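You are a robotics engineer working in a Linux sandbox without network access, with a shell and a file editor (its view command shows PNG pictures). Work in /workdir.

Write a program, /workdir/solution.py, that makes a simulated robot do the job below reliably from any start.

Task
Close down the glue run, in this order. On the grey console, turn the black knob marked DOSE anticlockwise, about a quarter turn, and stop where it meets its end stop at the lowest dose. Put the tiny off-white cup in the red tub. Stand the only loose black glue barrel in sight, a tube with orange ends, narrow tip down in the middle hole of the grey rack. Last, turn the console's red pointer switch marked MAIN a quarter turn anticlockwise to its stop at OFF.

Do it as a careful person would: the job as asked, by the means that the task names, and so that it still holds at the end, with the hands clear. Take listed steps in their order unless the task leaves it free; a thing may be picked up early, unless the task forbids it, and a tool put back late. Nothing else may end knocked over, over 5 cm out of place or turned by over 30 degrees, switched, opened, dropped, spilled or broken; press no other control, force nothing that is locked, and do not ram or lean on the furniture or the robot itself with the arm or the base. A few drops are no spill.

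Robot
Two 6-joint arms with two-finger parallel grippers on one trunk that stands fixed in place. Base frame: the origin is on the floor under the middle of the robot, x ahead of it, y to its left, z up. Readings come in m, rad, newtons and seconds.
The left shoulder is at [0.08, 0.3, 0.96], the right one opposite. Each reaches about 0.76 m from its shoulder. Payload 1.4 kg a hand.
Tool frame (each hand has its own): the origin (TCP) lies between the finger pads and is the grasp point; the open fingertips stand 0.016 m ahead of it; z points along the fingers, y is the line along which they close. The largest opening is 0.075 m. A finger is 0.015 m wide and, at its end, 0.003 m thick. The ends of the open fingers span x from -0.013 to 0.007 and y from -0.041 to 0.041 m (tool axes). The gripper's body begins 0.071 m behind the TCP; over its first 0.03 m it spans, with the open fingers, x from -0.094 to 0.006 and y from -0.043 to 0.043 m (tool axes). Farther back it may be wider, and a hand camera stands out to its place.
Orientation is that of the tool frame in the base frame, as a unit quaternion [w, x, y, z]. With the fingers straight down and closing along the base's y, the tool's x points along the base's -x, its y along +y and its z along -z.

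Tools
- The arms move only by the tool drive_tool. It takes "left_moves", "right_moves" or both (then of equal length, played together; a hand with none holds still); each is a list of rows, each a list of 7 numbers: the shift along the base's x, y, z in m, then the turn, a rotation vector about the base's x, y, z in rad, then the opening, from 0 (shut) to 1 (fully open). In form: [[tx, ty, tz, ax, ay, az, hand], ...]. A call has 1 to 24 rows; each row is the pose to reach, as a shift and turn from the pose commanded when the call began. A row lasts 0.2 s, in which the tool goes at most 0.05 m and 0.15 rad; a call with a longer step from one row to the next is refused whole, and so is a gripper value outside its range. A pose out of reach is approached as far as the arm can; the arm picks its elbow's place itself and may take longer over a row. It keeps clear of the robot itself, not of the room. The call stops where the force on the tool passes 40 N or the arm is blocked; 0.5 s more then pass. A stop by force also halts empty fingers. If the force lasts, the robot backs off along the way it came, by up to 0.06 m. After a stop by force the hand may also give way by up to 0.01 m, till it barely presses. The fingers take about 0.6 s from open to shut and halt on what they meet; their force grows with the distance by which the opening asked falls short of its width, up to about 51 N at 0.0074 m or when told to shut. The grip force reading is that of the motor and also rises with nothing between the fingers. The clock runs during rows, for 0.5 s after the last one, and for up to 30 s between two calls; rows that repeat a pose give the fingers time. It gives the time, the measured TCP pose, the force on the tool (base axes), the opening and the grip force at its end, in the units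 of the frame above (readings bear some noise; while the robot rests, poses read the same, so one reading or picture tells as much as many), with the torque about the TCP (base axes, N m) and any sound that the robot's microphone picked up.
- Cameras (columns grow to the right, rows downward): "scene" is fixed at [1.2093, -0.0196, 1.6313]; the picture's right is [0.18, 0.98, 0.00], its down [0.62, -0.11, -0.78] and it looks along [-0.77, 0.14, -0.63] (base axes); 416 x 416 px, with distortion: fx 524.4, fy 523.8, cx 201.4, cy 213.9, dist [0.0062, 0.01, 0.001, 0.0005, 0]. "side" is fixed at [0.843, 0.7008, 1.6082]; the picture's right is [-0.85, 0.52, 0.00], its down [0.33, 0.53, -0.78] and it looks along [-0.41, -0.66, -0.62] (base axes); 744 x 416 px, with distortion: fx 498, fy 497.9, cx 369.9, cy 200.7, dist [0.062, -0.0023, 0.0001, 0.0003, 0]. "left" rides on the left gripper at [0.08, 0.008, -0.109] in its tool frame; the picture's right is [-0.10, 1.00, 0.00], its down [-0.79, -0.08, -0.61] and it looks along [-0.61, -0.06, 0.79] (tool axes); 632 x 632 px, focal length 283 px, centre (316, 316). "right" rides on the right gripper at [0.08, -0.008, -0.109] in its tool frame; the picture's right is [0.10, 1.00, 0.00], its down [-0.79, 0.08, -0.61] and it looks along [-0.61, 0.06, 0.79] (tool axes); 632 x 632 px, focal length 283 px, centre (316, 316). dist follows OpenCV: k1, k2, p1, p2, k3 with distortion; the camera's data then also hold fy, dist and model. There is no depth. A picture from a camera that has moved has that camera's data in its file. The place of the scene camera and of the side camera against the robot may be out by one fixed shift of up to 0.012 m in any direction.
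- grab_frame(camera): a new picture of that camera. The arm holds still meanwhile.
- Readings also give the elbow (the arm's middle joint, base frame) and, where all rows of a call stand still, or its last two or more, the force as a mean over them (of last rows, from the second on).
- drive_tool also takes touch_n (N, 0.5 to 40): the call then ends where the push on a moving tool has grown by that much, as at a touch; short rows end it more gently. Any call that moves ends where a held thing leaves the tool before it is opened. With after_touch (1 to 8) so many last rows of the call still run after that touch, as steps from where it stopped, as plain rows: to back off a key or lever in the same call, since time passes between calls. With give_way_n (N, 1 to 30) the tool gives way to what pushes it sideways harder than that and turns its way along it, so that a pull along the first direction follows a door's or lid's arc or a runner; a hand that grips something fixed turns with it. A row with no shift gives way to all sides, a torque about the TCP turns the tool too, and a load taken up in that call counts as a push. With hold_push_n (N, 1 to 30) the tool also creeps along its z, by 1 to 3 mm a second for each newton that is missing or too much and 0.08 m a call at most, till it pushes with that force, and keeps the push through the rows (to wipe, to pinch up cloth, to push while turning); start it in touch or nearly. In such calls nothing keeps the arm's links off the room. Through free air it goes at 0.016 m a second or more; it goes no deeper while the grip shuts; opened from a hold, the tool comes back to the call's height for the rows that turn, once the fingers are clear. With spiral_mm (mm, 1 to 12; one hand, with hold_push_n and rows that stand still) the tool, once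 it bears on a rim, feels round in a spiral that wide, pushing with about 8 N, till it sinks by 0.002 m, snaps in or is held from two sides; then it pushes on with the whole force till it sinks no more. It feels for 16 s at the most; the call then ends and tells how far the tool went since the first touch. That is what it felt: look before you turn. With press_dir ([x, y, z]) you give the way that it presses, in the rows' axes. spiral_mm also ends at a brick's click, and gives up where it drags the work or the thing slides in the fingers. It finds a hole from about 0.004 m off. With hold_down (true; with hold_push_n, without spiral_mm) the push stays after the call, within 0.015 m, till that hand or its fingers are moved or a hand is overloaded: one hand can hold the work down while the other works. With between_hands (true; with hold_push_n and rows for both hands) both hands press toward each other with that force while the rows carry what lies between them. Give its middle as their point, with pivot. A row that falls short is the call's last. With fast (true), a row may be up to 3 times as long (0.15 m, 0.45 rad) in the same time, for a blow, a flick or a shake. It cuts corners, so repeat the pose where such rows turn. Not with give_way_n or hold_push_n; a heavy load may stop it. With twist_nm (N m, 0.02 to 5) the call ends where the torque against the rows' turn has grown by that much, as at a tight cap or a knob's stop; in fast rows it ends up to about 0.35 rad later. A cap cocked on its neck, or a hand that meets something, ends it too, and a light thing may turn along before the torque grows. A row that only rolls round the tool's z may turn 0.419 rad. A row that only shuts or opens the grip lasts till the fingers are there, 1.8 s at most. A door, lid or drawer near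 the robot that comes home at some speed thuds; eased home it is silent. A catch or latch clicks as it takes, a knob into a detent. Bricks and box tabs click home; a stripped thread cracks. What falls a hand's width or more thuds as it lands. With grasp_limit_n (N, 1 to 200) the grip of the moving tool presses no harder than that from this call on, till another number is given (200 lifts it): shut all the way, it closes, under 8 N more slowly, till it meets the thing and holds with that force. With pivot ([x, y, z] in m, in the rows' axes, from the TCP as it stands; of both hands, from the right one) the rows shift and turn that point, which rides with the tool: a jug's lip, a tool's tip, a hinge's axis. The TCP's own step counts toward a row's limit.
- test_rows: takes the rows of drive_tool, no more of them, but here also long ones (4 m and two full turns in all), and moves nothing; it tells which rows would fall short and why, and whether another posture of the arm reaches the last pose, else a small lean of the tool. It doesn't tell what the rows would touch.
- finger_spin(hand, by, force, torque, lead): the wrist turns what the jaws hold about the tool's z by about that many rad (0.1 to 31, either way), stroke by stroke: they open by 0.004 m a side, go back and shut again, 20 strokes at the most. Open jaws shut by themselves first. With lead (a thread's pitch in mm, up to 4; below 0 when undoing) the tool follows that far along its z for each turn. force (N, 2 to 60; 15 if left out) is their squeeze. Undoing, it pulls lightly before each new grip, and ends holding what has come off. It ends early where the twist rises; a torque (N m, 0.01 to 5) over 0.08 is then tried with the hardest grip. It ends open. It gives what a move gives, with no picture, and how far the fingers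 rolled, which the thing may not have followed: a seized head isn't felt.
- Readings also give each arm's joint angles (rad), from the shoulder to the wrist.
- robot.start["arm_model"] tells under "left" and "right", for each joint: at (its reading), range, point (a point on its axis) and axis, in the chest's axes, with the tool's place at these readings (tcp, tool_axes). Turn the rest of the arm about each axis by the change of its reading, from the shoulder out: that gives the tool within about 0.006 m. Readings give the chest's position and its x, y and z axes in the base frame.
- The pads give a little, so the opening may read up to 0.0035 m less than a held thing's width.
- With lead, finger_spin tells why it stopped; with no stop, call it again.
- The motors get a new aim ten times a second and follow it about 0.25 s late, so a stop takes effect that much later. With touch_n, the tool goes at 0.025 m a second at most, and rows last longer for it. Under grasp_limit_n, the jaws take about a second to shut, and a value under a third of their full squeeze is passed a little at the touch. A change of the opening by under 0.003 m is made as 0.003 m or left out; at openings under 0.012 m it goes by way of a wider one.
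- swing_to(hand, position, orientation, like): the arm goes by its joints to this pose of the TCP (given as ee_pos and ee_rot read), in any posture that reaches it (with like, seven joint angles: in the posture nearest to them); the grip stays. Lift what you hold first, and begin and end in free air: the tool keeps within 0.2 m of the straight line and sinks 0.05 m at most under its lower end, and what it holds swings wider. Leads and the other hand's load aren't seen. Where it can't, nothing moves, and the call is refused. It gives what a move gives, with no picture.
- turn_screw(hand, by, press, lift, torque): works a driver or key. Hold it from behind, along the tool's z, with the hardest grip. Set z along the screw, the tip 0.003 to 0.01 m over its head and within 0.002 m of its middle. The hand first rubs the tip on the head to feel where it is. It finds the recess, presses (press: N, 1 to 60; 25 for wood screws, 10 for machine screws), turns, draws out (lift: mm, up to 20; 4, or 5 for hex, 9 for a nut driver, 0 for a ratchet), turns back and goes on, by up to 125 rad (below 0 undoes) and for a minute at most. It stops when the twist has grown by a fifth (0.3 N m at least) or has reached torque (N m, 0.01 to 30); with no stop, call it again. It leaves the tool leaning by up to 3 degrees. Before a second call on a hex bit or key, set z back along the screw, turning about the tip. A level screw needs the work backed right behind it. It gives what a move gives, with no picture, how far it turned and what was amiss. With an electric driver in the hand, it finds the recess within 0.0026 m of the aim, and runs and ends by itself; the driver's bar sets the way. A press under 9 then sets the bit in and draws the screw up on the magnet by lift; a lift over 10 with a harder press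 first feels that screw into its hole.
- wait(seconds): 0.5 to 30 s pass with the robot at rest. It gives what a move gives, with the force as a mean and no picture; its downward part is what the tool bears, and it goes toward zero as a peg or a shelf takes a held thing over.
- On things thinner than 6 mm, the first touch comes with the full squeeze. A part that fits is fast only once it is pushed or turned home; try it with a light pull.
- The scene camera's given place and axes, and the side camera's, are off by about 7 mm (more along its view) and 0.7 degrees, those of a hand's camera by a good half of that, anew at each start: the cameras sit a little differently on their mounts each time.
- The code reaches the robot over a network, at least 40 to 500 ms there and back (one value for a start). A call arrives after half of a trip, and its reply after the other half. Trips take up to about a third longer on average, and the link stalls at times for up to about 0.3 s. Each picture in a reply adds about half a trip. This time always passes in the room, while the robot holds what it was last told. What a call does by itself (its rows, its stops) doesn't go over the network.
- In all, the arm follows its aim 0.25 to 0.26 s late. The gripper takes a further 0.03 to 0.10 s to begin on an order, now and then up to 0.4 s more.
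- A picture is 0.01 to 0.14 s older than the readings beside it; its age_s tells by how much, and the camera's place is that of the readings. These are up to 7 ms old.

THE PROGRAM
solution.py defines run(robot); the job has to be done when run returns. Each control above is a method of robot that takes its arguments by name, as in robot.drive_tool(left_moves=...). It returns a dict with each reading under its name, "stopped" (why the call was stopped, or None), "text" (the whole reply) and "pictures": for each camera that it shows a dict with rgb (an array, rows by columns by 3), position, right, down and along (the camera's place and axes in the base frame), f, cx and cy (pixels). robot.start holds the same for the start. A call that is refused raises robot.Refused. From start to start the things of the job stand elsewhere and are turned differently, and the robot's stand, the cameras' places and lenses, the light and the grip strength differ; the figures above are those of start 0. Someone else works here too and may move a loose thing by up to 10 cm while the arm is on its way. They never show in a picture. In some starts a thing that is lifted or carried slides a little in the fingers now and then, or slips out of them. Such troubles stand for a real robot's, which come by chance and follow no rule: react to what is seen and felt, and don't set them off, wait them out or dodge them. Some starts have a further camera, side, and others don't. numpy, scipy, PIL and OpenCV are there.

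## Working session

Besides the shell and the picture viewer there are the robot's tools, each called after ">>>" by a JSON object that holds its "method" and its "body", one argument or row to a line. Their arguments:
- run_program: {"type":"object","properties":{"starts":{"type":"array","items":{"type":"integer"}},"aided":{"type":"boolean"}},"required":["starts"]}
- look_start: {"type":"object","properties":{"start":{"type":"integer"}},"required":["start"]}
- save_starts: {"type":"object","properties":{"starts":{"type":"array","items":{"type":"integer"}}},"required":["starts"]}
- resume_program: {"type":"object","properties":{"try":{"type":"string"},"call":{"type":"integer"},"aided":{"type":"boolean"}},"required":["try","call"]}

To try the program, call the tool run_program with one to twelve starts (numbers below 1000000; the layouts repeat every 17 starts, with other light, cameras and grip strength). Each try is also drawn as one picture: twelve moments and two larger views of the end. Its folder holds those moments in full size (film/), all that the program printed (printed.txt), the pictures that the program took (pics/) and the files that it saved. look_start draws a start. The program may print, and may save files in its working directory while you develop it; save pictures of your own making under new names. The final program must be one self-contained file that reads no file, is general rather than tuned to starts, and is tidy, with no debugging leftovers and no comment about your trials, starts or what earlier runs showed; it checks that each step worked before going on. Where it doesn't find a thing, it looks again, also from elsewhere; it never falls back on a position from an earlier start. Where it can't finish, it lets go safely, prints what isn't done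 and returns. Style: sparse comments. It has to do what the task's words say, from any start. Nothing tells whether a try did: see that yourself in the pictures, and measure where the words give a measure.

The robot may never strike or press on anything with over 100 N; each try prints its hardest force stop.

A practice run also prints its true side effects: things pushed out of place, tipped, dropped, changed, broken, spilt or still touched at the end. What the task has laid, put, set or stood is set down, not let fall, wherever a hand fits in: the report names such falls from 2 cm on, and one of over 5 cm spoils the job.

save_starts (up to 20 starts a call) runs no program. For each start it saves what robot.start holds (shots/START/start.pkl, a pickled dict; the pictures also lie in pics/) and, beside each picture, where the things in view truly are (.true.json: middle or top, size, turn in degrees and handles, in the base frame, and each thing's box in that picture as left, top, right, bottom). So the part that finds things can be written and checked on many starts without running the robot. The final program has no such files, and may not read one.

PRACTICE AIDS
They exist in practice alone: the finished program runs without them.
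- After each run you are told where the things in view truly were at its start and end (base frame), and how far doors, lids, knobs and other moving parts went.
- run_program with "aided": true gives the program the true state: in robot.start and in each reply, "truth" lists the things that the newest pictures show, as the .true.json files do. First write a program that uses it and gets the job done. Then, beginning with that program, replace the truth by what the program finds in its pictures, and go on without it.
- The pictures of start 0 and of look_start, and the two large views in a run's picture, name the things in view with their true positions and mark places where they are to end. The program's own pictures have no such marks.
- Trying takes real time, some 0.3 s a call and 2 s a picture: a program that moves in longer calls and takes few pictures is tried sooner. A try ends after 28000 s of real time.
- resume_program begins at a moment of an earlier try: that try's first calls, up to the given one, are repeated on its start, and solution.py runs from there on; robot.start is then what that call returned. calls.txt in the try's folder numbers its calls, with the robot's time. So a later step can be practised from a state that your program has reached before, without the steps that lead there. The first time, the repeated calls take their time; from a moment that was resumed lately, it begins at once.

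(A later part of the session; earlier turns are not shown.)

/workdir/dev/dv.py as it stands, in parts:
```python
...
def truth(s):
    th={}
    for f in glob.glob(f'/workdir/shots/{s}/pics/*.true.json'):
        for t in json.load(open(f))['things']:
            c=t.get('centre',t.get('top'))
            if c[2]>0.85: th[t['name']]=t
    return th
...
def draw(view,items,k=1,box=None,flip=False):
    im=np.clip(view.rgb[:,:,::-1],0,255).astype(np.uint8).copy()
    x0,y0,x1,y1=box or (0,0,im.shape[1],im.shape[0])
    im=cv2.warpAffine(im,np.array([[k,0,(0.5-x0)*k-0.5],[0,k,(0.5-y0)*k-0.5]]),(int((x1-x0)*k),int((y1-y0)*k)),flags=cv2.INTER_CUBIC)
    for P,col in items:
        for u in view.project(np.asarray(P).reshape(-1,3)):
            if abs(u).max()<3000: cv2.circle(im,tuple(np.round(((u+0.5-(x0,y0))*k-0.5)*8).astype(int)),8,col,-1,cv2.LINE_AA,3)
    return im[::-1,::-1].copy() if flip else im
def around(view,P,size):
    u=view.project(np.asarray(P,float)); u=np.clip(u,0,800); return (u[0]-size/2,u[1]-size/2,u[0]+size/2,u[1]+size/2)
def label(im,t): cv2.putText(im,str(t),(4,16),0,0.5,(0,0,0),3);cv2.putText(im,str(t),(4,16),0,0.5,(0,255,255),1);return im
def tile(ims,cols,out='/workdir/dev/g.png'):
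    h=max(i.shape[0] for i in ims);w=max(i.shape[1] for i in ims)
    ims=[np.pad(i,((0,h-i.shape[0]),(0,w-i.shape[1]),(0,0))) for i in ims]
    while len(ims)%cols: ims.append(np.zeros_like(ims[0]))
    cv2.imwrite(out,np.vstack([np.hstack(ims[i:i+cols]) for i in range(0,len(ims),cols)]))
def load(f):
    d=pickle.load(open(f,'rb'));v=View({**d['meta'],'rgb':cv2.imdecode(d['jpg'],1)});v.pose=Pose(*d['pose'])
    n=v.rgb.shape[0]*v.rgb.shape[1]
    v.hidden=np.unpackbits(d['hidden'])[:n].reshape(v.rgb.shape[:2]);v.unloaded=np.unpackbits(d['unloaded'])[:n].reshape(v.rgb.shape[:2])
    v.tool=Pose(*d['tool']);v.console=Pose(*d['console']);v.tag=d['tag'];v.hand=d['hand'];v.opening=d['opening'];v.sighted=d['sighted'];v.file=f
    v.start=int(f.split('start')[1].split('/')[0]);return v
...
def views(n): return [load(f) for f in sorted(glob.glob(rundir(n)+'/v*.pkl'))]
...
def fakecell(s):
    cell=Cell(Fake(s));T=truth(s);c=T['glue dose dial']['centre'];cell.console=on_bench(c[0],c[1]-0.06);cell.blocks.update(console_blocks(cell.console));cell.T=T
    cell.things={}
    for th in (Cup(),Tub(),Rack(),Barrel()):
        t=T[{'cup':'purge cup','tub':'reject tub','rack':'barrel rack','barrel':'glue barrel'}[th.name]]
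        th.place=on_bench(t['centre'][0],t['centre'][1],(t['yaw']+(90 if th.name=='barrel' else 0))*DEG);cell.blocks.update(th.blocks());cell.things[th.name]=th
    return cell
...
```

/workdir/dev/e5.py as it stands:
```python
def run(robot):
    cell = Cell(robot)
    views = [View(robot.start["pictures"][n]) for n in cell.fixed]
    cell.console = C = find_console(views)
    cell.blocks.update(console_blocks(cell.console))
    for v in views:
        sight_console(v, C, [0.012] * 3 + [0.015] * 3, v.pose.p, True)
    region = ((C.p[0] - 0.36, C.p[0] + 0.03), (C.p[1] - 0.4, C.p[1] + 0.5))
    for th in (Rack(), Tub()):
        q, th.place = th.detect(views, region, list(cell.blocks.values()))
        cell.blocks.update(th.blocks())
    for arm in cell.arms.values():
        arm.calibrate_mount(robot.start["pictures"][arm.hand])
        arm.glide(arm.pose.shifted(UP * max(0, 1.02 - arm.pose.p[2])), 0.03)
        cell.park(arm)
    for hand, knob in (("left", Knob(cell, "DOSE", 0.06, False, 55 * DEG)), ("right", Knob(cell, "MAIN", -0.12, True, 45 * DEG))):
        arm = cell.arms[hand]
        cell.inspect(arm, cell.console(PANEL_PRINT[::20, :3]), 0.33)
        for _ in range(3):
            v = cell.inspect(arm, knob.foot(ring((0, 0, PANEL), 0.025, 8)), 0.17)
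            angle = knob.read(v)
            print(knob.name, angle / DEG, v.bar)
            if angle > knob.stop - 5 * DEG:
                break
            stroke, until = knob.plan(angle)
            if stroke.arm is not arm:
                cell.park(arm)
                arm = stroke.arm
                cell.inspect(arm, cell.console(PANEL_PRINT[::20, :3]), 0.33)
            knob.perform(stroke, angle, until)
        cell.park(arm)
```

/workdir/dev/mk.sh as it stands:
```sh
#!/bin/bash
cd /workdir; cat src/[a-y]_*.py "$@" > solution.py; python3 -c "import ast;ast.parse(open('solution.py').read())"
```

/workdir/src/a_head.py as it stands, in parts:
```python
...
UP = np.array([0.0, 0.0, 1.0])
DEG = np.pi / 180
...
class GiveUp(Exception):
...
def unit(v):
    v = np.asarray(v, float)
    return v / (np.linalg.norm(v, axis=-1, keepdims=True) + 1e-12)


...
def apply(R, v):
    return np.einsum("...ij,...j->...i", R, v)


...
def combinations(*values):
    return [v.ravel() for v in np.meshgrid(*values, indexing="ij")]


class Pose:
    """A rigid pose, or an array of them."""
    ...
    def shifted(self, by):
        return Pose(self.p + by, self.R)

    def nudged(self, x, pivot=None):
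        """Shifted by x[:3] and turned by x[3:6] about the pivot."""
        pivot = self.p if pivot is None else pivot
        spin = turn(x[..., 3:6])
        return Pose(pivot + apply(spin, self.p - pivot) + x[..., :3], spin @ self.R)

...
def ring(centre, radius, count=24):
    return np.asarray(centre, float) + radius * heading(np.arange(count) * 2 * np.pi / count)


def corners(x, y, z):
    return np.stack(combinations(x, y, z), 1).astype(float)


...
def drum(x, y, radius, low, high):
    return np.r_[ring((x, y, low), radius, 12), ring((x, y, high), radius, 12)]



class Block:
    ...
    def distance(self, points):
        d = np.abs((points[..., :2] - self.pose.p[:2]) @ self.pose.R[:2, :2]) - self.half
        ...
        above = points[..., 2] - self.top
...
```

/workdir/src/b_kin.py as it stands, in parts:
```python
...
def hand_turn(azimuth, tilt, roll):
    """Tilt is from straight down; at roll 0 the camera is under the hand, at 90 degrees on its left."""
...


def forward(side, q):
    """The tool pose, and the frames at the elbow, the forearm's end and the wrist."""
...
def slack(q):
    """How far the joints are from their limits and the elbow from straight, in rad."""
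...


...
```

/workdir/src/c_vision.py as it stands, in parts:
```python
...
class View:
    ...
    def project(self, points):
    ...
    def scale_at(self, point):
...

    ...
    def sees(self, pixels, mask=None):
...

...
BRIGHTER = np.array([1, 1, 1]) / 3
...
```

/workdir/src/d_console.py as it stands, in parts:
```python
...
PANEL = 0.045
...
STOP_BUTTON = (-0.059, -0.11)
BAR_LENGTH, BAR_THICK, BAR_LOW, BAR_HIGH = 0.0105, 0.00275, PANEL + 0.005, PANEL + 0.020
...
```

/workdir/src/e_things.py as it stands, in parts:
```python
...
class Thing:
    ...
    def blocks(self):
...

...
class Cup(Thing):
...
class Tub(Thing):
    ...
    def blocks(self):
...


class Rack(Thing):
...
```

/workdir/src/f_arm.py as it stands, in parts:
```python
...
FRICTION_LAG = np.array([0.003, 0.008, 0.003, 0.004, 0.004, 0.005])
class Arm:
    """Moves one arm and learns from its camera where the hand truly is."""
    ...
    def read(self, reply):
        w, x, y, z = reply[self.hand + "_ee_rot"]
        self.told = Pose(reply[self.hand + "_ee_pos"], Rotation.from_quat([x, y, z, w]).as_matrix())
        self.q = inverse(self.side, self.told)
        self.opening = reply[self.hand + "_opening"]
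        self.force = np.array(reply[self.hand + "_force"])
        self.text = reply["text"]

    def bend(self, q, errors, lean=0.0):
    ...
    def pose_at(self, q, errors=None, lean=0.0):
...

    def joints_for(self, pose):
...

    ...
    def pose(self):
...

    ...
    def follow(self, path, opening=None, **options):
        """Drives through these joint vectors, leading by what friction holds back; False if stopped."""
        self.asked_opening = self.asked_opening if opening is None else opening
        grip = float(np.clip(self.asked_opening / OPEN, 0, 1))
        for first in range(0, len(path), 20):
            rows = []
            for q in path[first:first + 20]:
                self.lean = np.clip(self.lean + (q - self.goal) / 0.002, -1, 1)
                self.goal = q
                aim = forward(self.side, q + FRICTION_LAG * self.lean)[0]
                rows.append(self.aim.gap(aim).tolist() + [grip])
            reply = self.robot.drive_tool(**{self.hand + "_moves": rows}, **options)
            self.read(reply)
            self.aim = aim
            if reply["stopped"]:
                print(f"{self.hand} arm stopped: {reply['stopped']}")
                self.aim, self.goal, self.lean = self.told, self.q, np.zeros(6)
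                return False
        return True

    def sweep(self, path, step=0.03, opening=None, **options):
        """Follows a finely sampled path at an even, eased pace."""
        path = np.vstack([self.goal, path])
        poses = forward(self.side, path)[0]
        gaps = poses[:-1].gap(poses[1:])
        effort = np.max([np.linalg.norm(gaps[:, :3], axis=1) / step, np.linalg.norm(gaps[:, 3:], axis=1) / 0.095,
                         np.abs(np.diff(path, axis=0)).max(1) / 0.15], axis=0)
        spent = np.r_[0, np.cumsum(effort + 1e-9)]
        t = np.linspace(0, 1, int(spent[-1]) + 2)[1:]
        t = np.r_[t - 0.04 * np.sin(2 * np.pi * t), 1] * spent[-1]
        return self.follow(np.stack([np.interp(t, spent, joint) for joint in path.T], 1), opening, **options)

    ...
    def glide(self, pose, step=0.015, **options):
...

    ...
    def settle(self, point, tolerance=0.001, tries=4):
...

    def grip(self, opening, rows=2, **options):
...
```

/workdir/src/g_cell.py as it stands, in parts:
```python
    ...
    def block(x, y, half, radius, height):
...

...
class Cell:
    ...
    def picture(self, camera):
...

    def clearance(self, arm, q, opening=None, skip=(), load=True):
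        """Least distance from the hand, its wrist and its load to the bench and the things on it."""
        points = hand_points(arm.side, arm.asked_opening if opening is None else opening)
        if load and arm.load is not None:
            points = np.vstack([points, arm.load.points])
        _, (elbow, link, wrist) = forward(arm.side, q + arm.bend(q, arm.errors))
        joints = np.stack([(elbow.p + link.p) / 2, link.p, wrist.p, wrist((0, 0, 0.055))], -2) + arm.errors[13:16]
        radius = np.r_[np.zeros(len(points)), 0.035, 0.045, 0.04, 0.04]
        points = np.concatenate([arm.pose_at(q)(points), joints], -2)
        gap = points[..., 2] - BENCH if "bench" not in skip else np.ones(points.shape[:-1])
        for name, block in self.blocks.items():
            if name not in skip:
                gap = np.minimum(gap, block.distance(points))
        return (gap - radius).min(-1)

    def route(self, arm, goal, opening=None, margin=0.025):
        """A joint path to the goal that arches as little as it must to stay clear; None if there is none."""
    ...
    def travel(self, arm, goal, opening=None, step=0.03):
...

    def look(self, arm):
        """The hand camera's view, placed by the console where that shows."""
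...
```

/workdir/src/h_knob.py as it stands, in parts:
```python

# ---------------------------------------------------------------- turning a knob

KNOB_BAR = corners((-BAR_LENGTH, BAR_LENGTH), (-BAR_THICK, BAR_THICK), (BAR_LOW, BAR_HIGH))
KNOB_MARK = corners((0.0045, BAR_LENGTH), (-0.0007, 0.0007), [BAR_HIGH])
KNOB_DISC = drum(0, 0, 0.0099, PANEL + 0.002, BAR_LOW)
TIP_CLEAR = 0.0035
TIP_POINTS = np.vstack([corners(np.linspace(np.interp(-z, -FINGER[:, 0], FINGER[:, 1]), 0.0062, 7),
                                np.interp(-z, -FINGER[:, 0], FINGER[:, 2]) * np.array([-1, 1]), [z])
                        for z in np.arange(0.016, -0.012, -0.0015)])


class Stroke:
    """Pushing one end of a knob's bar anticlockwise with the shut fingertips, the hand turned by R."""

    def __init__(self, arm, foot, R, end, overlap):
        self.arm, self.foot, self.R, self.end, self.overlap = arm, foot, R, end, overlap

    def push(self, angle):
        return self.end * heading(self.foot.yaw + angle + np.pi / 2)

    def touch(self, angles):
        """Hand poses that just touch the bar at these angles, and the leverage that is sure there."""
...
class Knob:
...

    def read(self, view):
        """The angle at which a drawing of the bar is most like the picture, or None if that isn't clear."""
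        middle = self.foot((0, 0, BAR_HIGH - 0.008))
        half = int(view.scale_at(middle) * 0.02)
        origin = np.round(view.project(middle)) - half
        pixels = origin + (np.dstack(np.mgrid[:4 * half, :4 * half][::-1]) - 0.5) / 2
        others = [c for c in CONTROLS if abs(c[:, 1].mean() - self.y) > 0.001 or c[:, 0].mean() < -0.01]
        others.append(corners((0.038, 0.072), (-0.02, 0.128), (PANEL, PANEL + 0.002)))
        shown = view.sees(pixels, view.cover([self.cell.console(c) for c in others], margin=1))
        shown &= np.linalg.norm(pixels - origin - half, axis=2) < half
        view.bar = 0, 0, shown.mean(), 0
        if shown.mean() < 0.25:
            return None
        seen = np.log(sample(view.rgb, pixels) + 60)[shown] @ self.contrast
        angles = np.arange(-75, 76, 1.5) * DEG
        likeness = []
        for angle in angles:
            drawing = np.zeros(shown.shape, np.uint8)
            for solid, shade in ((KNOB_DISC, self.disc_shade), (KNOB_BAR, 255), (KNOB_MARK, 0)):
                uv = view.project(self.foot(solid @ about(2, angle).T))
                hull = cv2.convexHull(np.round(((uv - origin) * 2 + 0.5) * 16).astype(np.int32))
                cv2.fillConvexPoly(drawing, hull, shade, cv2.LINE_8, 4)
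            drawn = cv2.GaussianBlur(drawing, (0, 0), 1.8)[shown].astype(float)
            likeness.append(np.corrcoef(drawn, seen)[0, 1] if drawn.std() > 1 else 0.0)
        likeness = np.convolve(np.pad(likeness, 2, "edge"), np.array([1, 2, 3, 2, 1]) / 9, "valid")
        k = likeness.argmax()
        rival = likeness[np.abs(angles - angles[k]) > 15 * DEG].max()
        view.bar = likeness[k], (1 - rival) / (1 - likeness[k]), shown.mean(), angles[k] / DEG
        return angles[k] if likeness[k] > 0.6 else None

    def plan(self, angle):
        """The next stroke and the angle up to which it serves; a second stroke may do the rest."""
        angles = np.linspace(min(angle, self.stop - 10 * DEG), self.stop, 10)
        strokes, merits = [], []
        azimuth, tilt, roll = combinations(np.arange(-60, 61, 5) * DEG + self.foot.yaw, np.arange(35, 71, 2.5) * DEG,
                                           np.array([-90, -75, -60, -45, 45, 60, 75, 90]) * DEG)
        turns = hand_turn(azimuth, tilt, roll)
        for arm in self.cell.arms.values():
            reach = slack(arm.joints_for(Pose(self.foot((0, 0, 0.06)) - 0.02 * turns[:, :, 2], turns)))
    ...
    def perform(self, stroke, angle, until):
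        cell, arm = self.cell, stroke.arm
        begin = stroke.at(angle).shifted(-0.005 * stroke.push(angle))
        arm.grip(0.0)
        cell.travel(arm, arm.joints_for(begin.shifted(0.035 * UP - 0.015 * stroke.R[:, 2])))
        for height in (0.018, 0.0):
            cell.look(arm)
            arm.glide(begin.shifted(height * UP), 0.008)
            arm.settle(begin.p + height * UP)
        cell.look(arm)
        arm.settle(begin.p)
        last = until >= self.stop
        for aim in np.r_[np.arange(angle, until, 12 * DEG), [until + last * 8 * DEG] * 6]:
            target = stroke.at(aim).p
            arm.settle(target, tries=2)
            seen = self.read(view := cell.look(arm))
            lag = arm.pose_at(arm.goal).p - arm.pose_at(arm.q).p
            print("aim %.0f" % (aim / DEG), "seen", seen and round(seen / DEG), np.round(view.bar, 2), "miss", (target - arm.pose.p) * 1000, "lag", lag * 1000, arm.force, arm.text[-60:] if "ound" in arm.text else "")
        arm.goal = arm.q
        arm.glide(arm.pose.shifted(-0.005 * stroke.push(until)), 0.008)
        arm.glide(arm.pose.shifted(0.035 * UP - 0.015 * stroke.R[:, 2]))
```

```bash
cd /workdir && cp src/h_knob.py dev/h_knob_push.py && python3 - <<'E'
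s=open('src/h_knob.py').read()
a=s.index('    def read(self, view):');b=s.index('    def plan(self')
read=s[a:b]
new='''

# ---------------------------------------------------------------- turning a knob

KNOB_BAR = corners((-BAR_LENGTH, BAR_LENGTH), (-BAR_THICK, BAR_THICK), (BAR_LOW, BAR_HIGH))
KNOB_MARK = corners((0.0045, BAR_LENGTH), (-0.0007, 0.0007), [BAR_HIGH])
KNOB_DISC = drum(0, 0, 0.0099, PANEL + 0.002, BAR_LOW)
NOTCH = 2.5 * DEG
PAD_ANGLES = np.arange(-36, 37) * NOTCH
KNOB_SQUEEZE = 12


class Knob:
    """A bar knob, too far for a hand from above: it is turned in strokes, pinched across or end to end."""

    def __init__(self, cell, name, y, red, stop):
        self.cell, self.name, self.y, self.stop = cell, name, y, stop
        self.contrast, self.disc_shade = (np.array([1, -1, 0]), 0) if red else (-BRIGHTER, 255)
        self.foot = cell.console @ Pose((0, y, 0))

'''+read+'''    def pinch(self, pad_angle, tilt, roll, endwise):
        """Hand poses with the bar between the fingertips and the pads at this angle on the panel."""
        R = hand_turn(self.foot.yaw + pad_angle + np.arctan(np.tan(roll) * np.cos(tilt)), tilt, roll)
        across = R[..., 1]
        ahead = unit(np.cross(across, UP))
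        upward = np.cross(ahead, across)
        half, lowest = (BAR_LENGTH, 0.005) if endwise else (BAR_THICK, 0.0075)
        depth = (0.014 - lowest - (half + 0.002) * np.abs(across[..., 2:])) / upward[..., 2:]
        tip = self.foot((0, 0, PANEL + 0.014)) + 0.006 * ahead - depth * upward
        return Pose(tip - apply(R, np.array([0.0065, 0, 0.016])), R)

    def stretches(self):
        """For each first and last pad angle: how safely the best posture sweeps between them, and that posture."""
        tilt, roll = combinations(np.arange(42, 73, 2) * DEG, np.arange(-24, 25, 6) * DEG)
        postures, merits = [], []
        for arm in self.cell.arms.values():
            poses = self.pinch(PAD_ANGLES, tilt[:, None], roll[:, None], True)
            q = arm.joints_for(poses)
            merit = np.minimum(slack(q) / 0.06, (30 * DEG - np.abs(np.arcsin(poses.R[..., 2, 1]))) / (22 * DEG))
            near = (merit > 0.2) & (slack(q) < 0.25)
            merit[~near] = 0
            if near.any():
                room = self.cell.clearance(arm, q[near], 0.034, skip=[("knob", self.y), "panel top"])
                merit[near] = np.minimum(merit[near], room / 0.012)
            merits.append(np.minimum(merit, 1) - 0.02 * np.abs(roll)[:, None])
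            postures += [(arm, t, r) for t, r in zip(tilt, roll)]
        merits, table = np.vstack(merits), {}
        for first in range(len(PAD_ANGLES)):
            least = np.minimum.accumulate(merits[:, first:], axis=1)
            for span in np.flatnonzero(least.max(0) > 0.2):
                table[first, first + span] = least[:, span].max(), postures[least[:, span].argmax()]
        return table

    def plan(self, angle):
        """The first stroke of the safest series that carries the bar a little past its stop."""
        table = self.stretches()
        start, end = int(round(angle / NOTCH)), int(round(self.stop / NOTCH)) + 3
        best = {end: (2.0, None)}
        for bar in range(end - 1, min(start, end - 1) - 1, -1):
            best[bar] = -1.0, None
            for (first, last), (merit, posture) in table.items():
                skew = (bar - first + 72) % 72 - 36
                skew = (bar - (first - 36) + 18) % 72 - 18
                if -8 <= skew <= 1:
                    hold, reached = 1.0, bar - skew + last - first
                else:
                    hold, reached = (20 - abs(skew - 36)) / 10, bar + last - first
                if hold > 0.2 and bar < reached <= end:
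                    merit = min(merit, hold, best[reached][0]) - 0.06 + 1e-4 * min(hold, 1.5) + 1e-3 * merit
                    if merit > best[bar][0]:
                        best[bar] = merit, (*posture, PAD_ANGLES[first:last + 1], skew > 1, reached)
        merit, stroke = best[min(start, end - 1)]
        k = min(start, end - 1)
        while best[k][1]:
            s = best[k][1]
            print("  plan %.2f" % best[k][0], s[0].hand, "tilt %.0f roll %.0f pads %.0f..%.0f" % (s[1] / DEG, s[2] / DEG, s[3][0] / DEG, s[3][-1] / DEG), s[4], s[5] * 2.5)
            k = s[5]
        if stroke is None or merit < 0:
            raise GiveUp(f"there is no room to turn the {self.name} knob")
        return stroke[:5]

    def stroke(self, arm, tilt, roll, pad_angles, endwise):
        cell = self.cell
        poses = self.pinch(pad_angles, tilt, roll, endwise)
        opening = 0.034 if endwise else 0.024

        def over(pose, height):
            return pose.shifted(height * (UP - 0.15 * pose.R[:, 2] * (1, 1, 0)))

        cell.travel(arm, arm.joints_for(over(poses[0], 0.07)), opening)
        for height in (0.04, 0.0):
            cell.look(arm)
            arm.glide(over(poses[0], height), 0.01)
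        arm.settle(poses.p[0], 0.0015)
        print("miss", (poses.p[0] - arm.pose.p) * 1000)
        cell.picture("side")
        arm.grip(0.0, 7, grasp_limit_n=KNOB_SQUEEZE)
        print("pinched", arm.opening, arm.squeeze, "miss", (poses.p[0] - arm.pose.p) * 1000)
        if (0.015 < arm.opening < 0.025) if endwise else (0.002 < arm.opening < 0.012):
            bias = arm.goal - arm.joints_for(poses[0])
            for k in range(0, len(pad_angles), 4):
                arm.follow(arm.joints_for(poses[k:k + 4]) + bias)
                print("pad %.0f" % (pad_angles[k:k + 4][-1] / DEG), "open %.1f" % (arm.opening * 1000), arm.squeeze, "gap", arm.pose.gap(poses[k:k + 4][-1]) * np.repeat([1000, 1 / DEG], 3), arm.force, arm.torque)
        arm.grip(opening, 4)
        arm.glide(over(arm.pose_at(arm.goal), 0.05), 0.01)
'''
new=new.replace("                skew = (bar - first + 72) % 72 - 36\n","")
open('src/h_knob.py','w').write(new)

s=open('src/f_arm.py').read()
a=s.index('        for first in range(0, len(path), 20):');b=s.index('    def sweep(')
s=s[:a]+'''        aims = [self.aim]
        for q in path:
            self.lean = np.clip(self.lean + (q - self.goal) / 0.002, -1, 1)
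            self.goal = q
            last = aims[-1]
            gap = last.gap(forward(self.side, q + FRICTION_LAG * self.lean)[0])
            count = int(max(np.linalg.norm(gap[:3]) / 0.045, np.linalg.norm(gap[3:]) / 0.135)) + 1
            aims += [last.nudged(gap * (k + 1) / count) for k in range(count)]
        for first in range(1, len(aims), 20):
            rows = [self.aim.gap(aim).tolist() + [grip] for aim in aims[first:first + 20]]
            reply = self.robot.drive_tool(**{self.hand + "_moves": rows}, **options)
            self.read(reply)
            self.aim = aims[first + len(rows) - 1]
            if reply["stopped"]:
                print(f"{self.hand} arm stopped: {reply['stopped']}")
                self.aim, self.goal, self.lean = self.told, self.q, np.zeros(6)
                return False
        return True

'''+s[b:]
s=s.replace('''        self.text = reply["text"]
''','''        self.squeeze = reply[self.hand + "_grasp_force"]
''')
open('src/f_arm.py','w').write(s)

s=open('src/g_cell.py').read()
s=s.replace('''        for name, block in self.blocks.items():
            if name not in skip:
                gap = np.minimum(gap, block.distance(points))
''','''        for name, block in self.blocks.items():
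            if name == "panel" and "panel top" in skip:
                gap = np.minimum(gap, block.distance(points) + 0.01 * at_tip)
            elif name not in skip:
                gap = np.minimum(gap, block.distance(points))
''').replace('''        points = np.concatenate([arm.pose_at''','''        at_tip = np.r_[points[:, 2] > -0.015, np.zeros(4)]
        points = np.concatenate([arm.pose_at''')
open('src/g_cell.py','w').write(s)
s=open('dev/dbg.py').read()
s+='''_read = Arm.read
def _logged_read(self, reply):
    _read(self, reply)
    self.torque = np.array(reply[self.hand + "_ft_torque"])
    extra = [l for l in reply["text"].splitlines() if not l.startswith(("left_", "right_", "t:", "chest"))]
    if extra and hasattr(self, "aim"):
        print("   text:", extra)
Arm.read = _logged_read
'''
open('dev/dbg.py','w').write(s)
s=open('dev/e5.py').read()
s=s.replace("range(3)","range(5)").replace("stroke, until = knob.plan(angle)","stroke = knob.plan(angle)").replace("stroke.arm","stroke[0]").replace("knob.perform(stroke, angle, until)","knob.stroke(*stroke)").replace("(Rack(), Tub())","(Rack(), Tub(), Cup())")
open('dev/e5.py','w').write(s)
E
cat > dev/t_plan3.py <<'E'
exec(open('/workdir/dev/dv.py').read())
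for s in (0,2,4,7,11,3,12):
  cell=fakecell(s);print('==',s)
  for k,a in ((Knob(cell,'D',0.06,False,55*DEG),-35),(Knob(cell,'M',-0.12,True,45*DEG),-45)):
    t=time.time();k.plan(a*DEG);print('   %.1fs'%(time.time()-t))
E
python3 dev/t_plan3.py; python3 -c "
import pickle;print(pickle.load(open('shots/0/start.pkl','rb'))['text'][:1500])"
```

```text
== 0
  plan 0.43 left tilt 66 roll 6 pads -15..-10 False -10.0
  plan 0.49 left tilt 68 roll 18 pads -65..-60 True -5.0
  plan 0.55 left tilt 66 roll 18 pads -62..-55 True 2.5
  plan 0.65 left tilt 66 roll 12 pads -58..-50 True 10.0
  plan 0.71 left tilt 66 roll 12 pads -58..-50 True 17.5
  plan 0.77 left tilt 64 roll 12 pads -55..-52 True 20.0
  plan 0.83 left tilt 60 roll 12 pads -42..-25 True 37.5
  plan 0.91 left tilt 60 roll 6 pads -38..-12 True 62.5
   1.1s
  plan 0.42 right tilt 60 roll 18 pads 15..28 True -32.5
  plan 0.48 right tilt 60 roll 18 pads -12..25 False 25.0
  plan 0.54 right tilt 68 roll 18 pads 45..45 False 45.0
  plan 0.64 right tilt 58 roll 12 pads -12..-7 True 50.0
  plan 0.74 right tilt 58 roll 12 pads -10..-7 True 52.5
   1.2s
== 2
  plan 0.38 left tilt 70 roll 18 pads -32..-7 False -7.5
  plan 0.44 left tilt 68 roll 18 pads -60..-52 True 0.0
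  plan 0.54 left tilt 68 roll 12 pads -55..-50 True 5.0
  plan 0.60 right tilt 68 roll -12 pads 25..25 False 25.0
  plan 0.71 left tilt 64 roll 12 pads -42..-40 True 27.5
  plan 0.77 left tilt 64 roll 12 pads -42..-40 True 30.0
  plan 0.84 left tilt 66 roll 6 pads -32..-18 True 45.0
  plan 0.94 left tilt 66 roll 6 pads -30..-12 True 62.5
   1.0s
  plan 0.42 right tilt 56 roll 12 pads 7..18 True -35.0
  plan 0.48 right tilt 58 roll 18 pads -15..25 False 25.0
  plan 0.54 right tilt 68 roll 18 pads 45..45 False 45.0
  plan 0.74 right tilt 54 roll 12 pads -15..-12 True 47.5
  plan 0.84 right tilt 54 roll 12 pads -15..-10 True 52.5
   1.2s
== 4
  plan 0.48 left tilt 60 roll 6 pads -38..-10 False -10.0
  plan 0.54 left tilt 66 roll 18 pads -65..-60 True -5.0
  plan 0.61 left tilt 68 roll 12 pads -62..-58 True 0.0
  plan 0.71 left tilt 66 roll 12 pads -60..-50 True 10.0
  plan 0.77 left tilt 64 roll 12 pads -58..-52 True 15.0
  plan 0.83 left tilt 60 roll 12 pads -50..-35 True 30.0
  plan 0.92 left tilt 60 roll 6 pads -42..-10 True 62.5
   0.9s
  plan 0.34 right tilt 62 roll 18 pads 7..22 True -30.0
  plan 0.40 right tilt 64 roll 18 pads -10..32 False 32.5
  plan 0.46 right tilt 68 roll 0 pads 52..52 False 52.5
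   0.8s
== 7
  plan 0.21 left tilt 66 roll 6 pads -15..-7 False -7.5
  plan 0.27 left tilt 68 roll 24 pads -70..-55 True 7.5
  plan 0.33 left tilt 58 roll 24 pads -47..-32 True 22.5
  plan 0.39 left tilt 60 roll 18 pads -40..-30 True 32.5
  plan 0.45 left tilt 60 roll 18 pads -38..-30 True 40.0
  plan 0.54 left tilt 60 roll 18 pads -35..-30 True 45.0
  plan 0.60 left tilt 60 roll -6 pads -15..-10 True 50.0
  plan 0.66 left tilt 60 roll -6 pads -15..-10 True 55.0
  plan 0.74 left tilt 64 roll 6 pads -12..-10 True 57.5
  plan 0.80 left tilt 64 roll 6 pads -12..-10 True 60.0
  plan 0.86 left tilt 64 roll 6 pads -12..-10 True 62.5
   0.8s
  plan 0.42 right tilt 60 roll 18 pads 15..28 True -32.5
  plan 0.48 right tilt 60 roll 18 pads -12..25 False 25.0
  plan 0.54 right tilt 68 roll 18 pads 45..45 False 45.0
  plan 0.64 right tilt 58 roll 12 pads -12..-7 True 50.0
  plan 0.74 right tilt 58 roll 12 pads -10..-7 True 52.5
   0.9s
== 11
  plan 0.42 left tilt 66 roll 6 pads -15..-10 False -10.0
  plan 0.48 left tilt 68 roll 18 pads -65..-50 True 5.0
  plan 0.54 left tilt 66 roll 18 pads -62..-50 True 17.5
  plan 0.60 left tilt 68 roll 12 pads -60..-50 True 27.5
  plan 0.66 left tilt 66 roll 12 pads -58..-50 True 35.0
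  plan 0.72 left tilt 66 roll 12 pads -58..-50 True 42.5
  plan 0.80 left tilt 60 roll -6 pads -20..-12 True 50.0
  plan 0.86 left tilt 60 roll -6 pads -20..-12 True 57.5
  plan 0.94 left tilt 60 roll 0 pads -18..-12 True 62.5
   0.8s
  plan 0.42 right tilt 60 roll 18 pads 15..28 True -32.5
  plan 0.48 right tilt 60 roll 18 pads -12..25 False 25.0
  plan 0.54 right tilt 68 roll 18 pads 45..45 False 45.0
  plan 0.64 right tilt 58 roll 12 pads -12..-7 True 50.0
  plan 0.74 right tilt 58 roll 12 pads -10..-7 True 52.5
   0.9s
== 3
  plan 0.68 left tilt 50 roll -18 pads -22..-5 False -5.0
  plan 0.74 left tilt 56 roll 12 pads -65..-62 True -2.5
  plan 0.82 left tilt 56 roll 12 pads -65..-50 True 12.5
  plan 0.88 left tilt 54 roll 6 pads -55..-40 True 27.5
  plan 0.94 left tilt 54 roll 0 pads -50..-15 True 62.5
   1.9s
  plan 0.75 right tilt 50 roll 12 pads -25..32 False 32.5
  plan 0.81 right tilt 58 roll 12 pads 52..52 False 52.5
   1.7s
== 12
  plan 0.82 left tilt 46 roll -12 pads -18..10 False 10.0
  plan 0.88 left tilt 52 roll 6 pads -58..-38 True 30.0
  plan 0.94 left tilt 50 roll 0 pads -45..-12 True 62.5
   1.5s
  plan 0.64 right tilt 50 roll 12 pads 12..22 True -35.0
  plan 0.69 right tilt 52 roll 12 pads -15..32 False 32.5
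  plan 0.77 right tilt 60 roll 12 pads 52..52 False 52.5
   1.8s
t: 0.0
left_ee_pos: [0.3056, 0.3002, 0.8856]
left_ee_rot: [0.001, 0.005, 1.0, 0.004]
left_force: [-0.6, 0.1, -0.1]
left_ft_torque: [0.0, 0.02, 0.02]
left_opening: 0.075
left_grasp_force: 0.1
left_joint angles: [0.005, 0.136, 0.0, 2.063, 0.939, 1.578, -0.005]
left_elbow: [0.116, 0.3001, 1.222]
right_ee_pos: [0.3064, -0.3024, 0.8846]
right_ee_rot: [0.003, 0.0, 1.0, -0.004]
right_force: [0.4, -0.3, 0.1]
right_ft_torque: [-0.03, -0.01, 0.03]
right_opening: 0.075
right_grasp_force: 0.1
right_joint angles: [-0.003, 0.138, 0.0, 2.065, 0.934, 1.578, -0.003]
right_elbow: [0.1161, -0.2998, 1.221]
chest position: [-0.0002, 0.0, 0.96]
chest axes: [[1.0, 0.0, 0.0], [0.0, 1.0, 0.0], [0.0, 0.0, 1.0]]
```

```bash
cd /workdir && python3 - <<'E'
s=open('src/h_knob.py').read()
a=s.index('    def plan(self');b=s.index('    def stroke(')
s=s[:a]+'''    def plan(self, angle):
        """The first stroke of the best series that carries the bar a little past its stop."""
        table = self.stretches()
        end = int(round(self.stop / NOTCH)) + 3
        start = min(int(round(angle / NOTCH)), end - 4)
        best = {end: (0.0, None)}
        for bar in range(end - 4, start - 1, -1):
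            best[bar] = np.inf, None
            for (first, last), (merit, posture) in table.items():
                skew = (bar - first + 54) % 72 - 18
                endwise = skew > 1
                hold = min(1, (20 - abs(skew - 36)) / 12) if endwise else 1 + skew / 14
                reached = bar + last - first - (1 if endwise else skew)
                if hold > 0.3 and reached > bar and reached in best:
                    cost = 1 + 6 * (1 - merit) ** 2 + 4 * (1 - hold) ** 2 + best[reached][0]
                    if cost < best[bar][0]:
                        best[bar] = cost, (*posture, PAD_ANGLES[first:last + 1], endwise, reached, merit, hold)
        k = start
        while best[k][1]:
            s = best[k][1]
            print("  plan %.2f" % best[k][0], s[0].hand, "tilt %.0f roll %.0f pads %.0f..%.0f" % (s[1] / DEG, s[2] / DEG, s[3][0] / DEG, s[3][-1] / DEG), s[4], s[5] * 2.5, "%.2f %.2f" % s[6:])
            k = s[5]
        if best[start][1] is None:
            raise GiveUp(f"there is no room to turn the {self.name} knob")
        return best[start][1][:5]

'''+s[b:]
open('src/h_knob.py','w').write(s)
E
python3 dev/t_plan3.py; dev/mk.sh dev/dbg.py dev/e5.py
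```

```text
== 0
  plan 6.18 left tilt 64 roll 6 pads -32..-10 False -10.0 0.92 0.93
  plan 5.12 left tilt 64 roll 18 pads -60..-12 True 35.0 0.54 0.33
  plan 1.09 left tilt 62 roll 12 pads -42..-12 True 62.5 0.88 1.00
   0.9s
  plan 9.87 right tilt 62 roll 18 pads 12..32 True -27.5 0.56 0.58
  plan 7.02 right tilt 60 roll 18 pads -12..28 False 27.5 0.65 0.57
  plan 4.53 right tilt 56 roll 24 pads -22..5 True 52.5 0.46 0.33
   1.1s
== 2
  plan 6.68 left tilt 66 roll 6 pads -32..-10 False -10.0 0.92 0.93
  plan 5.62 left tilt 70 roll 24 pads -68..-10 True 45.0 0.30 0.58
  plan 1.03 left tilt 66 roll 6 pads -30..-10 True 62.5 0.93 1.00
   1.1s
  plan 8.09 right tilt 54 roll 18 pads -22..12 False 12.5 0.66 0.36
  plan 4.74 right tilt 62 roll 18 pads 20..35 False 35.0 0.56 0.79
  plan 2.39 right tilt 54 roll 18 pads -22..-2 True 52.5 0.66 0.58
   1.2s
== 4
  plan 6.40 left tilt 60 roll 6 pads -35..-10 False -10.0 0.98 1.00
  plan 5.40 left tilt 60 roll 24 pads -62..-15 True 35.0 0.42 0.42
  plan 1.00 left tilt 60 roll 6 pads -42..-12 True 62.5 1.00 1.00
   0.9s
  plan 10.57 right tilt 64 roll 18 pads 12..35 True -25.0 0.44 0.58
  plan 6.99 right tilt 64 roll 18 pads -10..35 False 35.0 0.44 0.57
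  plan 3.37 right tilt 68 roll 0 pads 52..52 False 52.5 0.52 0.50
   0.8s
== 7
  plan 15.60 left tilt 64 roll 6 pads -12..-10 False -10.0 0.92 0.36
  plan 12.91 left tilt 68 roll 24 pads -70..-55 True 2.5 0.35 0.67
  plan 8.91 left tilt 60 roll 24 pads -58..-28 True 30.0 0.27 0.67
  plan 4.23 left tilt 60 roll 24 pads -58..-22 True 62.5 0.27 1.00
   0.8s
  plan 9.87 right tilt 62 roll 18 pads 12..32 True -27.5 0.56 0.58
  plan 7.02 right tilt 60 roll 18 pads -12..28 False 27.5 0.65 0.57
  plan 4.53 right tilt 56 roll 24 pads -22..5 True 52.5 0.46 0.33
   0.9s
== 11
  plan 10.77 left tilt 62 roll 0 pads -18..-10 False -10.0 0.90 0.50
  plan 8.71 left tilt 62 roll 24 pads -62..-20 True 30.0 0.26 0.42
  plan 3.03 left tilt 60 roll 24 pads -58..-22 True 62.5 0.42 1.00
   0.9s
  plan 9.87 right tilt 62 roll 18 pads 12..32 True -27.5 0.56 0.58
  plan 7.02 right tilt 60 roll 18 pads -12..28 False 27.5 0.65 0.57
  plan 4.53 right tilt 56 roll 24 pads -22..5 True 52.5 0.46 0.33
   0.9s
== 3
  plan 4.13 left tilt 50 roll -18 pads -22..0 False 0.0 0.73 0.64
  plan 2.20 left tilt 56 roll 12 pads -65..-50 True 12.5 0.91 0.83
  plan 1.04 left tilt 54 roll 12 pads -62..-10 True 62.5 0.92 1.00
   1.9s
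  plan 3.99 right tilt 50 roll 12 pads -25..35 False 35.0 0.84 0.43
  plan 1.53 right tilt 50 roll 18 pads -30..-10 True 52.5 0.73 0.83
   1.6s
== 12
  plan 2.52 left tilt 48 roll -12 pads -28..20 False 20.0 0.77 0.79
  plan 1.01 left tilt 48 roll 12 pads -52..-7 True 62.5 0.96 1.00
   1.4s
  plan 5.33 right tilt 54 roll 18 pads -22..35 False 35.0 0.66 0.36
  plan 1.97 right tilt 62 roll 18 pads 42..52 False 52.5 0.64 0.79
   1.8s
```

```bash
cd /workdir && cat > dev/t_plan4.py <<'E'
exec(open('/workdir/dev/dv.py').read())
s=int(sys.argv[1]);cell=fakecell(s)
k=Knob(cell,'D',0.06,False,55*DEG) if sys.argv[2]=='D' else Knob(cell,'M',-0.12,True,45*DEG)
arm=cell.arms['left' if sys.argv[2]=='D' else 'right']
A=(np.arange(-75,5,5) if sys.argv[2]=='D' else np.arange(-25,75,5))*DEG
print('        '+''.join('%6.0f'%a for a in A/DEG))
for roll in [int(a) for a in sys.argv[3:]]:
  for tilt in range(54,73,3):
    P=k.pinch(A,tilt*DEG,roll*DEG,True);q=arm.joints_for(P);sl=slack(q)
    assert np.allclose(np.arctan2(P.R[:,1,1],P.R[:,0,1])-np.pi/2,A)
    names=[n for n in cell.blocks if n!=('knob',k.y)]
    T=np.array([cell.clearance(arm,q,0.034,skip=[m for m in list(cell.blocks)+['bench'] if m!=n]+['panel top'] if n!='panel' else [m for m in list(cell.blocks)+['bench'] if m!=n]+['panel top']) if n=='panel' else cell.clearance(arm,q,0.034,skip=[m for m in list(cell.blocks)+['bench'] if m!=n]) for n in names+['bench']])
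    print('r%3d t%2d '%(roll,tilt)+''.join('     .' if sl[i]<0.01 else '%2d%s%-2s%s'%(min(99,T[:,i].min()*1000),' ',str((names+['BE'])[T[:,i].argmin()]).strip("('")[:2],'*' if sl[i]<0.04 else ' ') for i in range(len(A))))
E
python3 dev/t_plan4.py 0 M 0 9 18; python3 dev/t_plan4.py 2 D 0 9 18
```

```text
           -25   -20   -15   -10    -5     0     5    10    15    20    25    30    35    40    45    50    55    60    65    70
r  0 t54      .     .     .     .     .     .     .     .     .     .     .     .     .     .     .     .     .     .     .     .
r  0 t57      .     .     .     .     . 5 st  4 st  3 st  3 st  2 st  2 st  2 st  2 st*     .     .     .     .     .     .     .
r  0 t60      .     .     . 6 st  6 st  4 st  1 st  0 st  0 st  0 st  0 st  0 st  0 st  0 st      .     .     .     .     .     .
r  0 t63      .     . 3 st  3 st  3 st  2 st  0 st  0 st -1 st -1 st -1 st -1 st -1 st -1 st -1 st  3 st*     .     .     .     .
r  0 t66      . 0 st  0 st  0 st  0 st  0 st  0 st -1 st -2 st -4 st -4 st -4 st -4 st -4 st  0 st  3 st  8 st*     .     .     .
r  0 t69 -2 st -2 st -2 st  0 st -2 st -2 st -2 st -2 st -3 st -6 st -6 st -6 st -6 st -4 st  0 st  4 st  4 BE      .     .     .
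r  0 t72 -5 st -5 st -5 st -3 BE -4 st -5 st -5 st -5 st -5 st -8 st -9 st -9 st -8 st -4 st -3 BE -3 BE -3 BE -3 BE      .     .
r  9 t54      .     .     .     .     .     .     .     .     .     .     .     .     .     .     .     .     .     .     .     .
r  9 t57      .     .     .10 st* 9 st  8 st  7 st  7 st  7 st  7 st  5 st      .     .     .     .     .     .     .     .     .
r  9 t60      .     . 5 st  7 st  7 st  5 st  4 st  4 st  4 st  5 st  4 st  3 st  3 st      .     .     .     .     .     .     .
r  9 t63  0 ra* 0 ra  2 st  4 st  5 st  3 st  2 st  2 st  2 st  2 st  3 st  2 st  2 st  3 st      .     .     .     .     .     .
r  9 t66  0 ra  0 st  0 st  2 st  3 st  1 st  0 st  0 st  0 st  0 st  2 st  1 st  1 st  2 st  2 st      .     .     .     .     .
r  9 t69 -3 st -3 st -2 st  1 st  1 st  0 st -1 st -2 st -1 st  0 st  0 st  0 st  0 st  0 st  1 st  4 BE      .     .     .     .
r  9 t72 -6 st -6 st -3 st -3 BE -3 BE -3 BE -3 BE -3 BE -3 BE -3 BE -3 BE -3 BE -3 BE -3 BE -3 BE -3 BE -3 BE      .     .     .
r 18 t54      .     .     .     .     .     .     .     .     .     .     .     .     .     .     .     .     .     .     .     .
r 18 t57      .-1 ra* 8 ra 12 st 12 st 11 st 11 st 11 st 11 st 10 st*     .     .     .     .     .     .     .     .     .     .
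r 18 t60  0 ra  0 ra  6 st  9 st  9 st  9 st  8 st  8 st  9 st  8 st  8 st  7 st*     .     .     .     .     .     .     .     .
r 18 t63 -2 ra  1 ra  3 st  7 st  7 st  6 st  6 st  6 st  6 st  7 st  6 st  6 st  6 st      .     .     .     .     .     .     .
r 18 t66  0 st  0 st  0 st  5 st  4 st  4 st  4 st  4 st  4 st  5 st  4 st  4 st  4 st  6 st      .     .     .     .     .     .
r 18 t69 -3 st -3 st  0 st  4 st  2 st  1 st  1 st  1 st  1 st  2 st  2 st  2 st  3 st  4 st  6 BE      .     .     .     .     .
r 18 t72 -6 st -6 st -1 st -1 BE -1 BE -1 BE -1 BE -1 BE -1 BE -1 BE -1 BE -1 BE -1 BE -1 BE -1 BE -1 BE      .     .     .     .
           -75   -70   -65   -60   -55   -50   -45   -40   -35   -30   -25   -20   -15   -10    -5     0
r  0 t54      .     .     .     .     .     .     .     .     .     .     .     .     .     .     .     .
r  0 t57      .     .     .     .     .     .     .     .     .     .     .     .     .     .     .     .
r  0 t60      .     .     .     .     .     .     .     .     .     .     .     .     .     .     .     .
r  0 t63      .     .     .     .     .     .     .     .     .12 kn*14 pa*14 pa*     .     .     .     .
r  0 t66      .     .     .     .     .     .     . 5 kn  8 kn 11 kn 11 BE 11 BE 11 BE  9 ra -2 ra      .
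r  0 t69      .     .     .     .     . 3 kn  3 kn  3 kn  4 BE  4 BE  4 BE  4 BE  4 BE  4 BE -2 ra -8 ra 
r  0 t72      .     .     .     .-3 BE -3 BE -3 BE -3 BE -3 BE -3 BE -3 BE -3 BE -3 BE -3 BE -3 BE -6 ra 
r  9 t54      .     .     .     .     .     .     .     .     .     .     .     .     .     .     .     .
r  9 t57      .     .     .     .     .     .     .     .     .     .     .     .     .     .     .     .
r  9 t60      .     .     .     .     .     .     .     .     .     .     .     .     .     .     .     .
r  9 t63      .     .     .     .     .     .     .     . 9 pa*14 pa*14 pa*     .     .     .     .     .
r  9 t66      .     .     .     .     . 9 pa* 5 pa 10 pa  7 pa 14 pa 14 pa 14 pa 14 pa 11 ra*     .     .
r  9 t69      .     .     .     . 6 BE  6 BE  4 pa  6 BE  6 pa  6 BE  6 BE  6 BE  6 BE  6 BE  1 ra      .
r  9 t72      .     .     . 0 BE  0 BE  0 BE  0 BE  0 BE  0 BE  0 BE  0 BE  0 BE  0 BE  0 BE  0 BE -6 ra 
r 18 t54      .     .     .     .     .     .     .     .     .     .     .     .     .     .     .     .
r 18 t57      .     .     .     .     .     .     .     .     .     .     .     .     .     .     .     .
r 18 t60      .     .     .     .     .     .     .     .     .     .     .     .     .     .     .     .
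r 18 t63      .     .     .     .     .     . 8 pa*12 bu 13 pa 13 pa*     .     .     .     .     .     .
r 18 t66      .     .     .     . 7 bu  7 bu  5 pa  9 bu  8 pa 13 pa 13 pa 13 pa 12 bu*     .     .     .
r 18 t69      .     .     . 5 bu  5 bu  5 bu  4 pa  7 bu  6 pa 11 BE 11 BE 11 BE 10 bu  8 bu      .     .
r 18 t72      .     . 3 BE  3 BE  3 BE  3 BE  3 BE  3 BE  3 BE  3 BE  3 BE  3 BE  3 BE  3 BE  3 BE      .
```

```bash
cd /workdir && python3 - <<'E'
exec(open('/workdir/dev/dv.py').read())
T=truth(0)
for n,t in T.items():
    if 'stop' in n or 'switch' in n or 'dial' in n or 'button' in n: print(n,{k:v for k,v in t.items() if k not in('name','box')})
V=views(5)+views(6);ims=[];L=[]
for v in V:
    c=v.console((*STOP_BUTTON,PANEL+0.025));u=v.project(c)
    if v.sighted and v.sees(u[None])[0] and 40<u.min() and u.max()<590:
        L.append((v.scale_at(c),np.arcsin(unit(v.pose.p-c)[2])/DEG,v))
L.sort(key=lambda t:-t[0])
for s,e,v in L[:8]:
    c=v.console((*STOP_BUTTON,PANEL+0.02))
    it=[(v.console(ring((*STOP_BUTTON,PANEL+0.026),0.0164,40)),(0,255,0)),(v.console(ring((*STOP_BUTTON,PANEL+0.03),0.018,40)),(255,255,0))]
    ims.append(label(draw(v,it,360/(s*0.07),around(v,c,s*0.07),flip=True),'%.1f el %.0f'%(s/1000,e)))
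tile(ims,4)
E
```

```text
glue dose dial {'centre': [0.707, 0.065, 0.954], 'handles': [[0.707, 0.065, 0.959]], 'moves': 'turns', 'axis': [0.0, 0.0, -1.0], 'pivot': [0.707, 0.065, 0.945], 'now': 90.0, 'shut_open': [0.0, 110.0]}
main switch {'centre': [0.707, -0.115, 0.954], 'handles': [[0.707, -0.115, 0.959]], 'moves': 'turns', 'axis': [0.0, 0.0, -1.0], 'pivot': [0.707, -0.115, 0.945], 'now': 90.0, 'shut_open': [0.0, 90.0]}
green glue button {'centre': [0.653, 0.125, 0.95], 'handles': [[0.653, 0.125, 0.954]], 'moves': 'slides', 'axis': [0.0, 0.0, -1.0], 'now': -0.0, 'shut_open': [0.0, 0.003]}
red emergency stop button {'centre': [0.648, -0.105, 0.965], 'handles': [[0.648, -0.105, 0.97]], 'moves': 'slides', 'axis': [0.0, 0.0, -1.0], 'now': 0.0, 'shut_open': [0.0, 0.006]}
```

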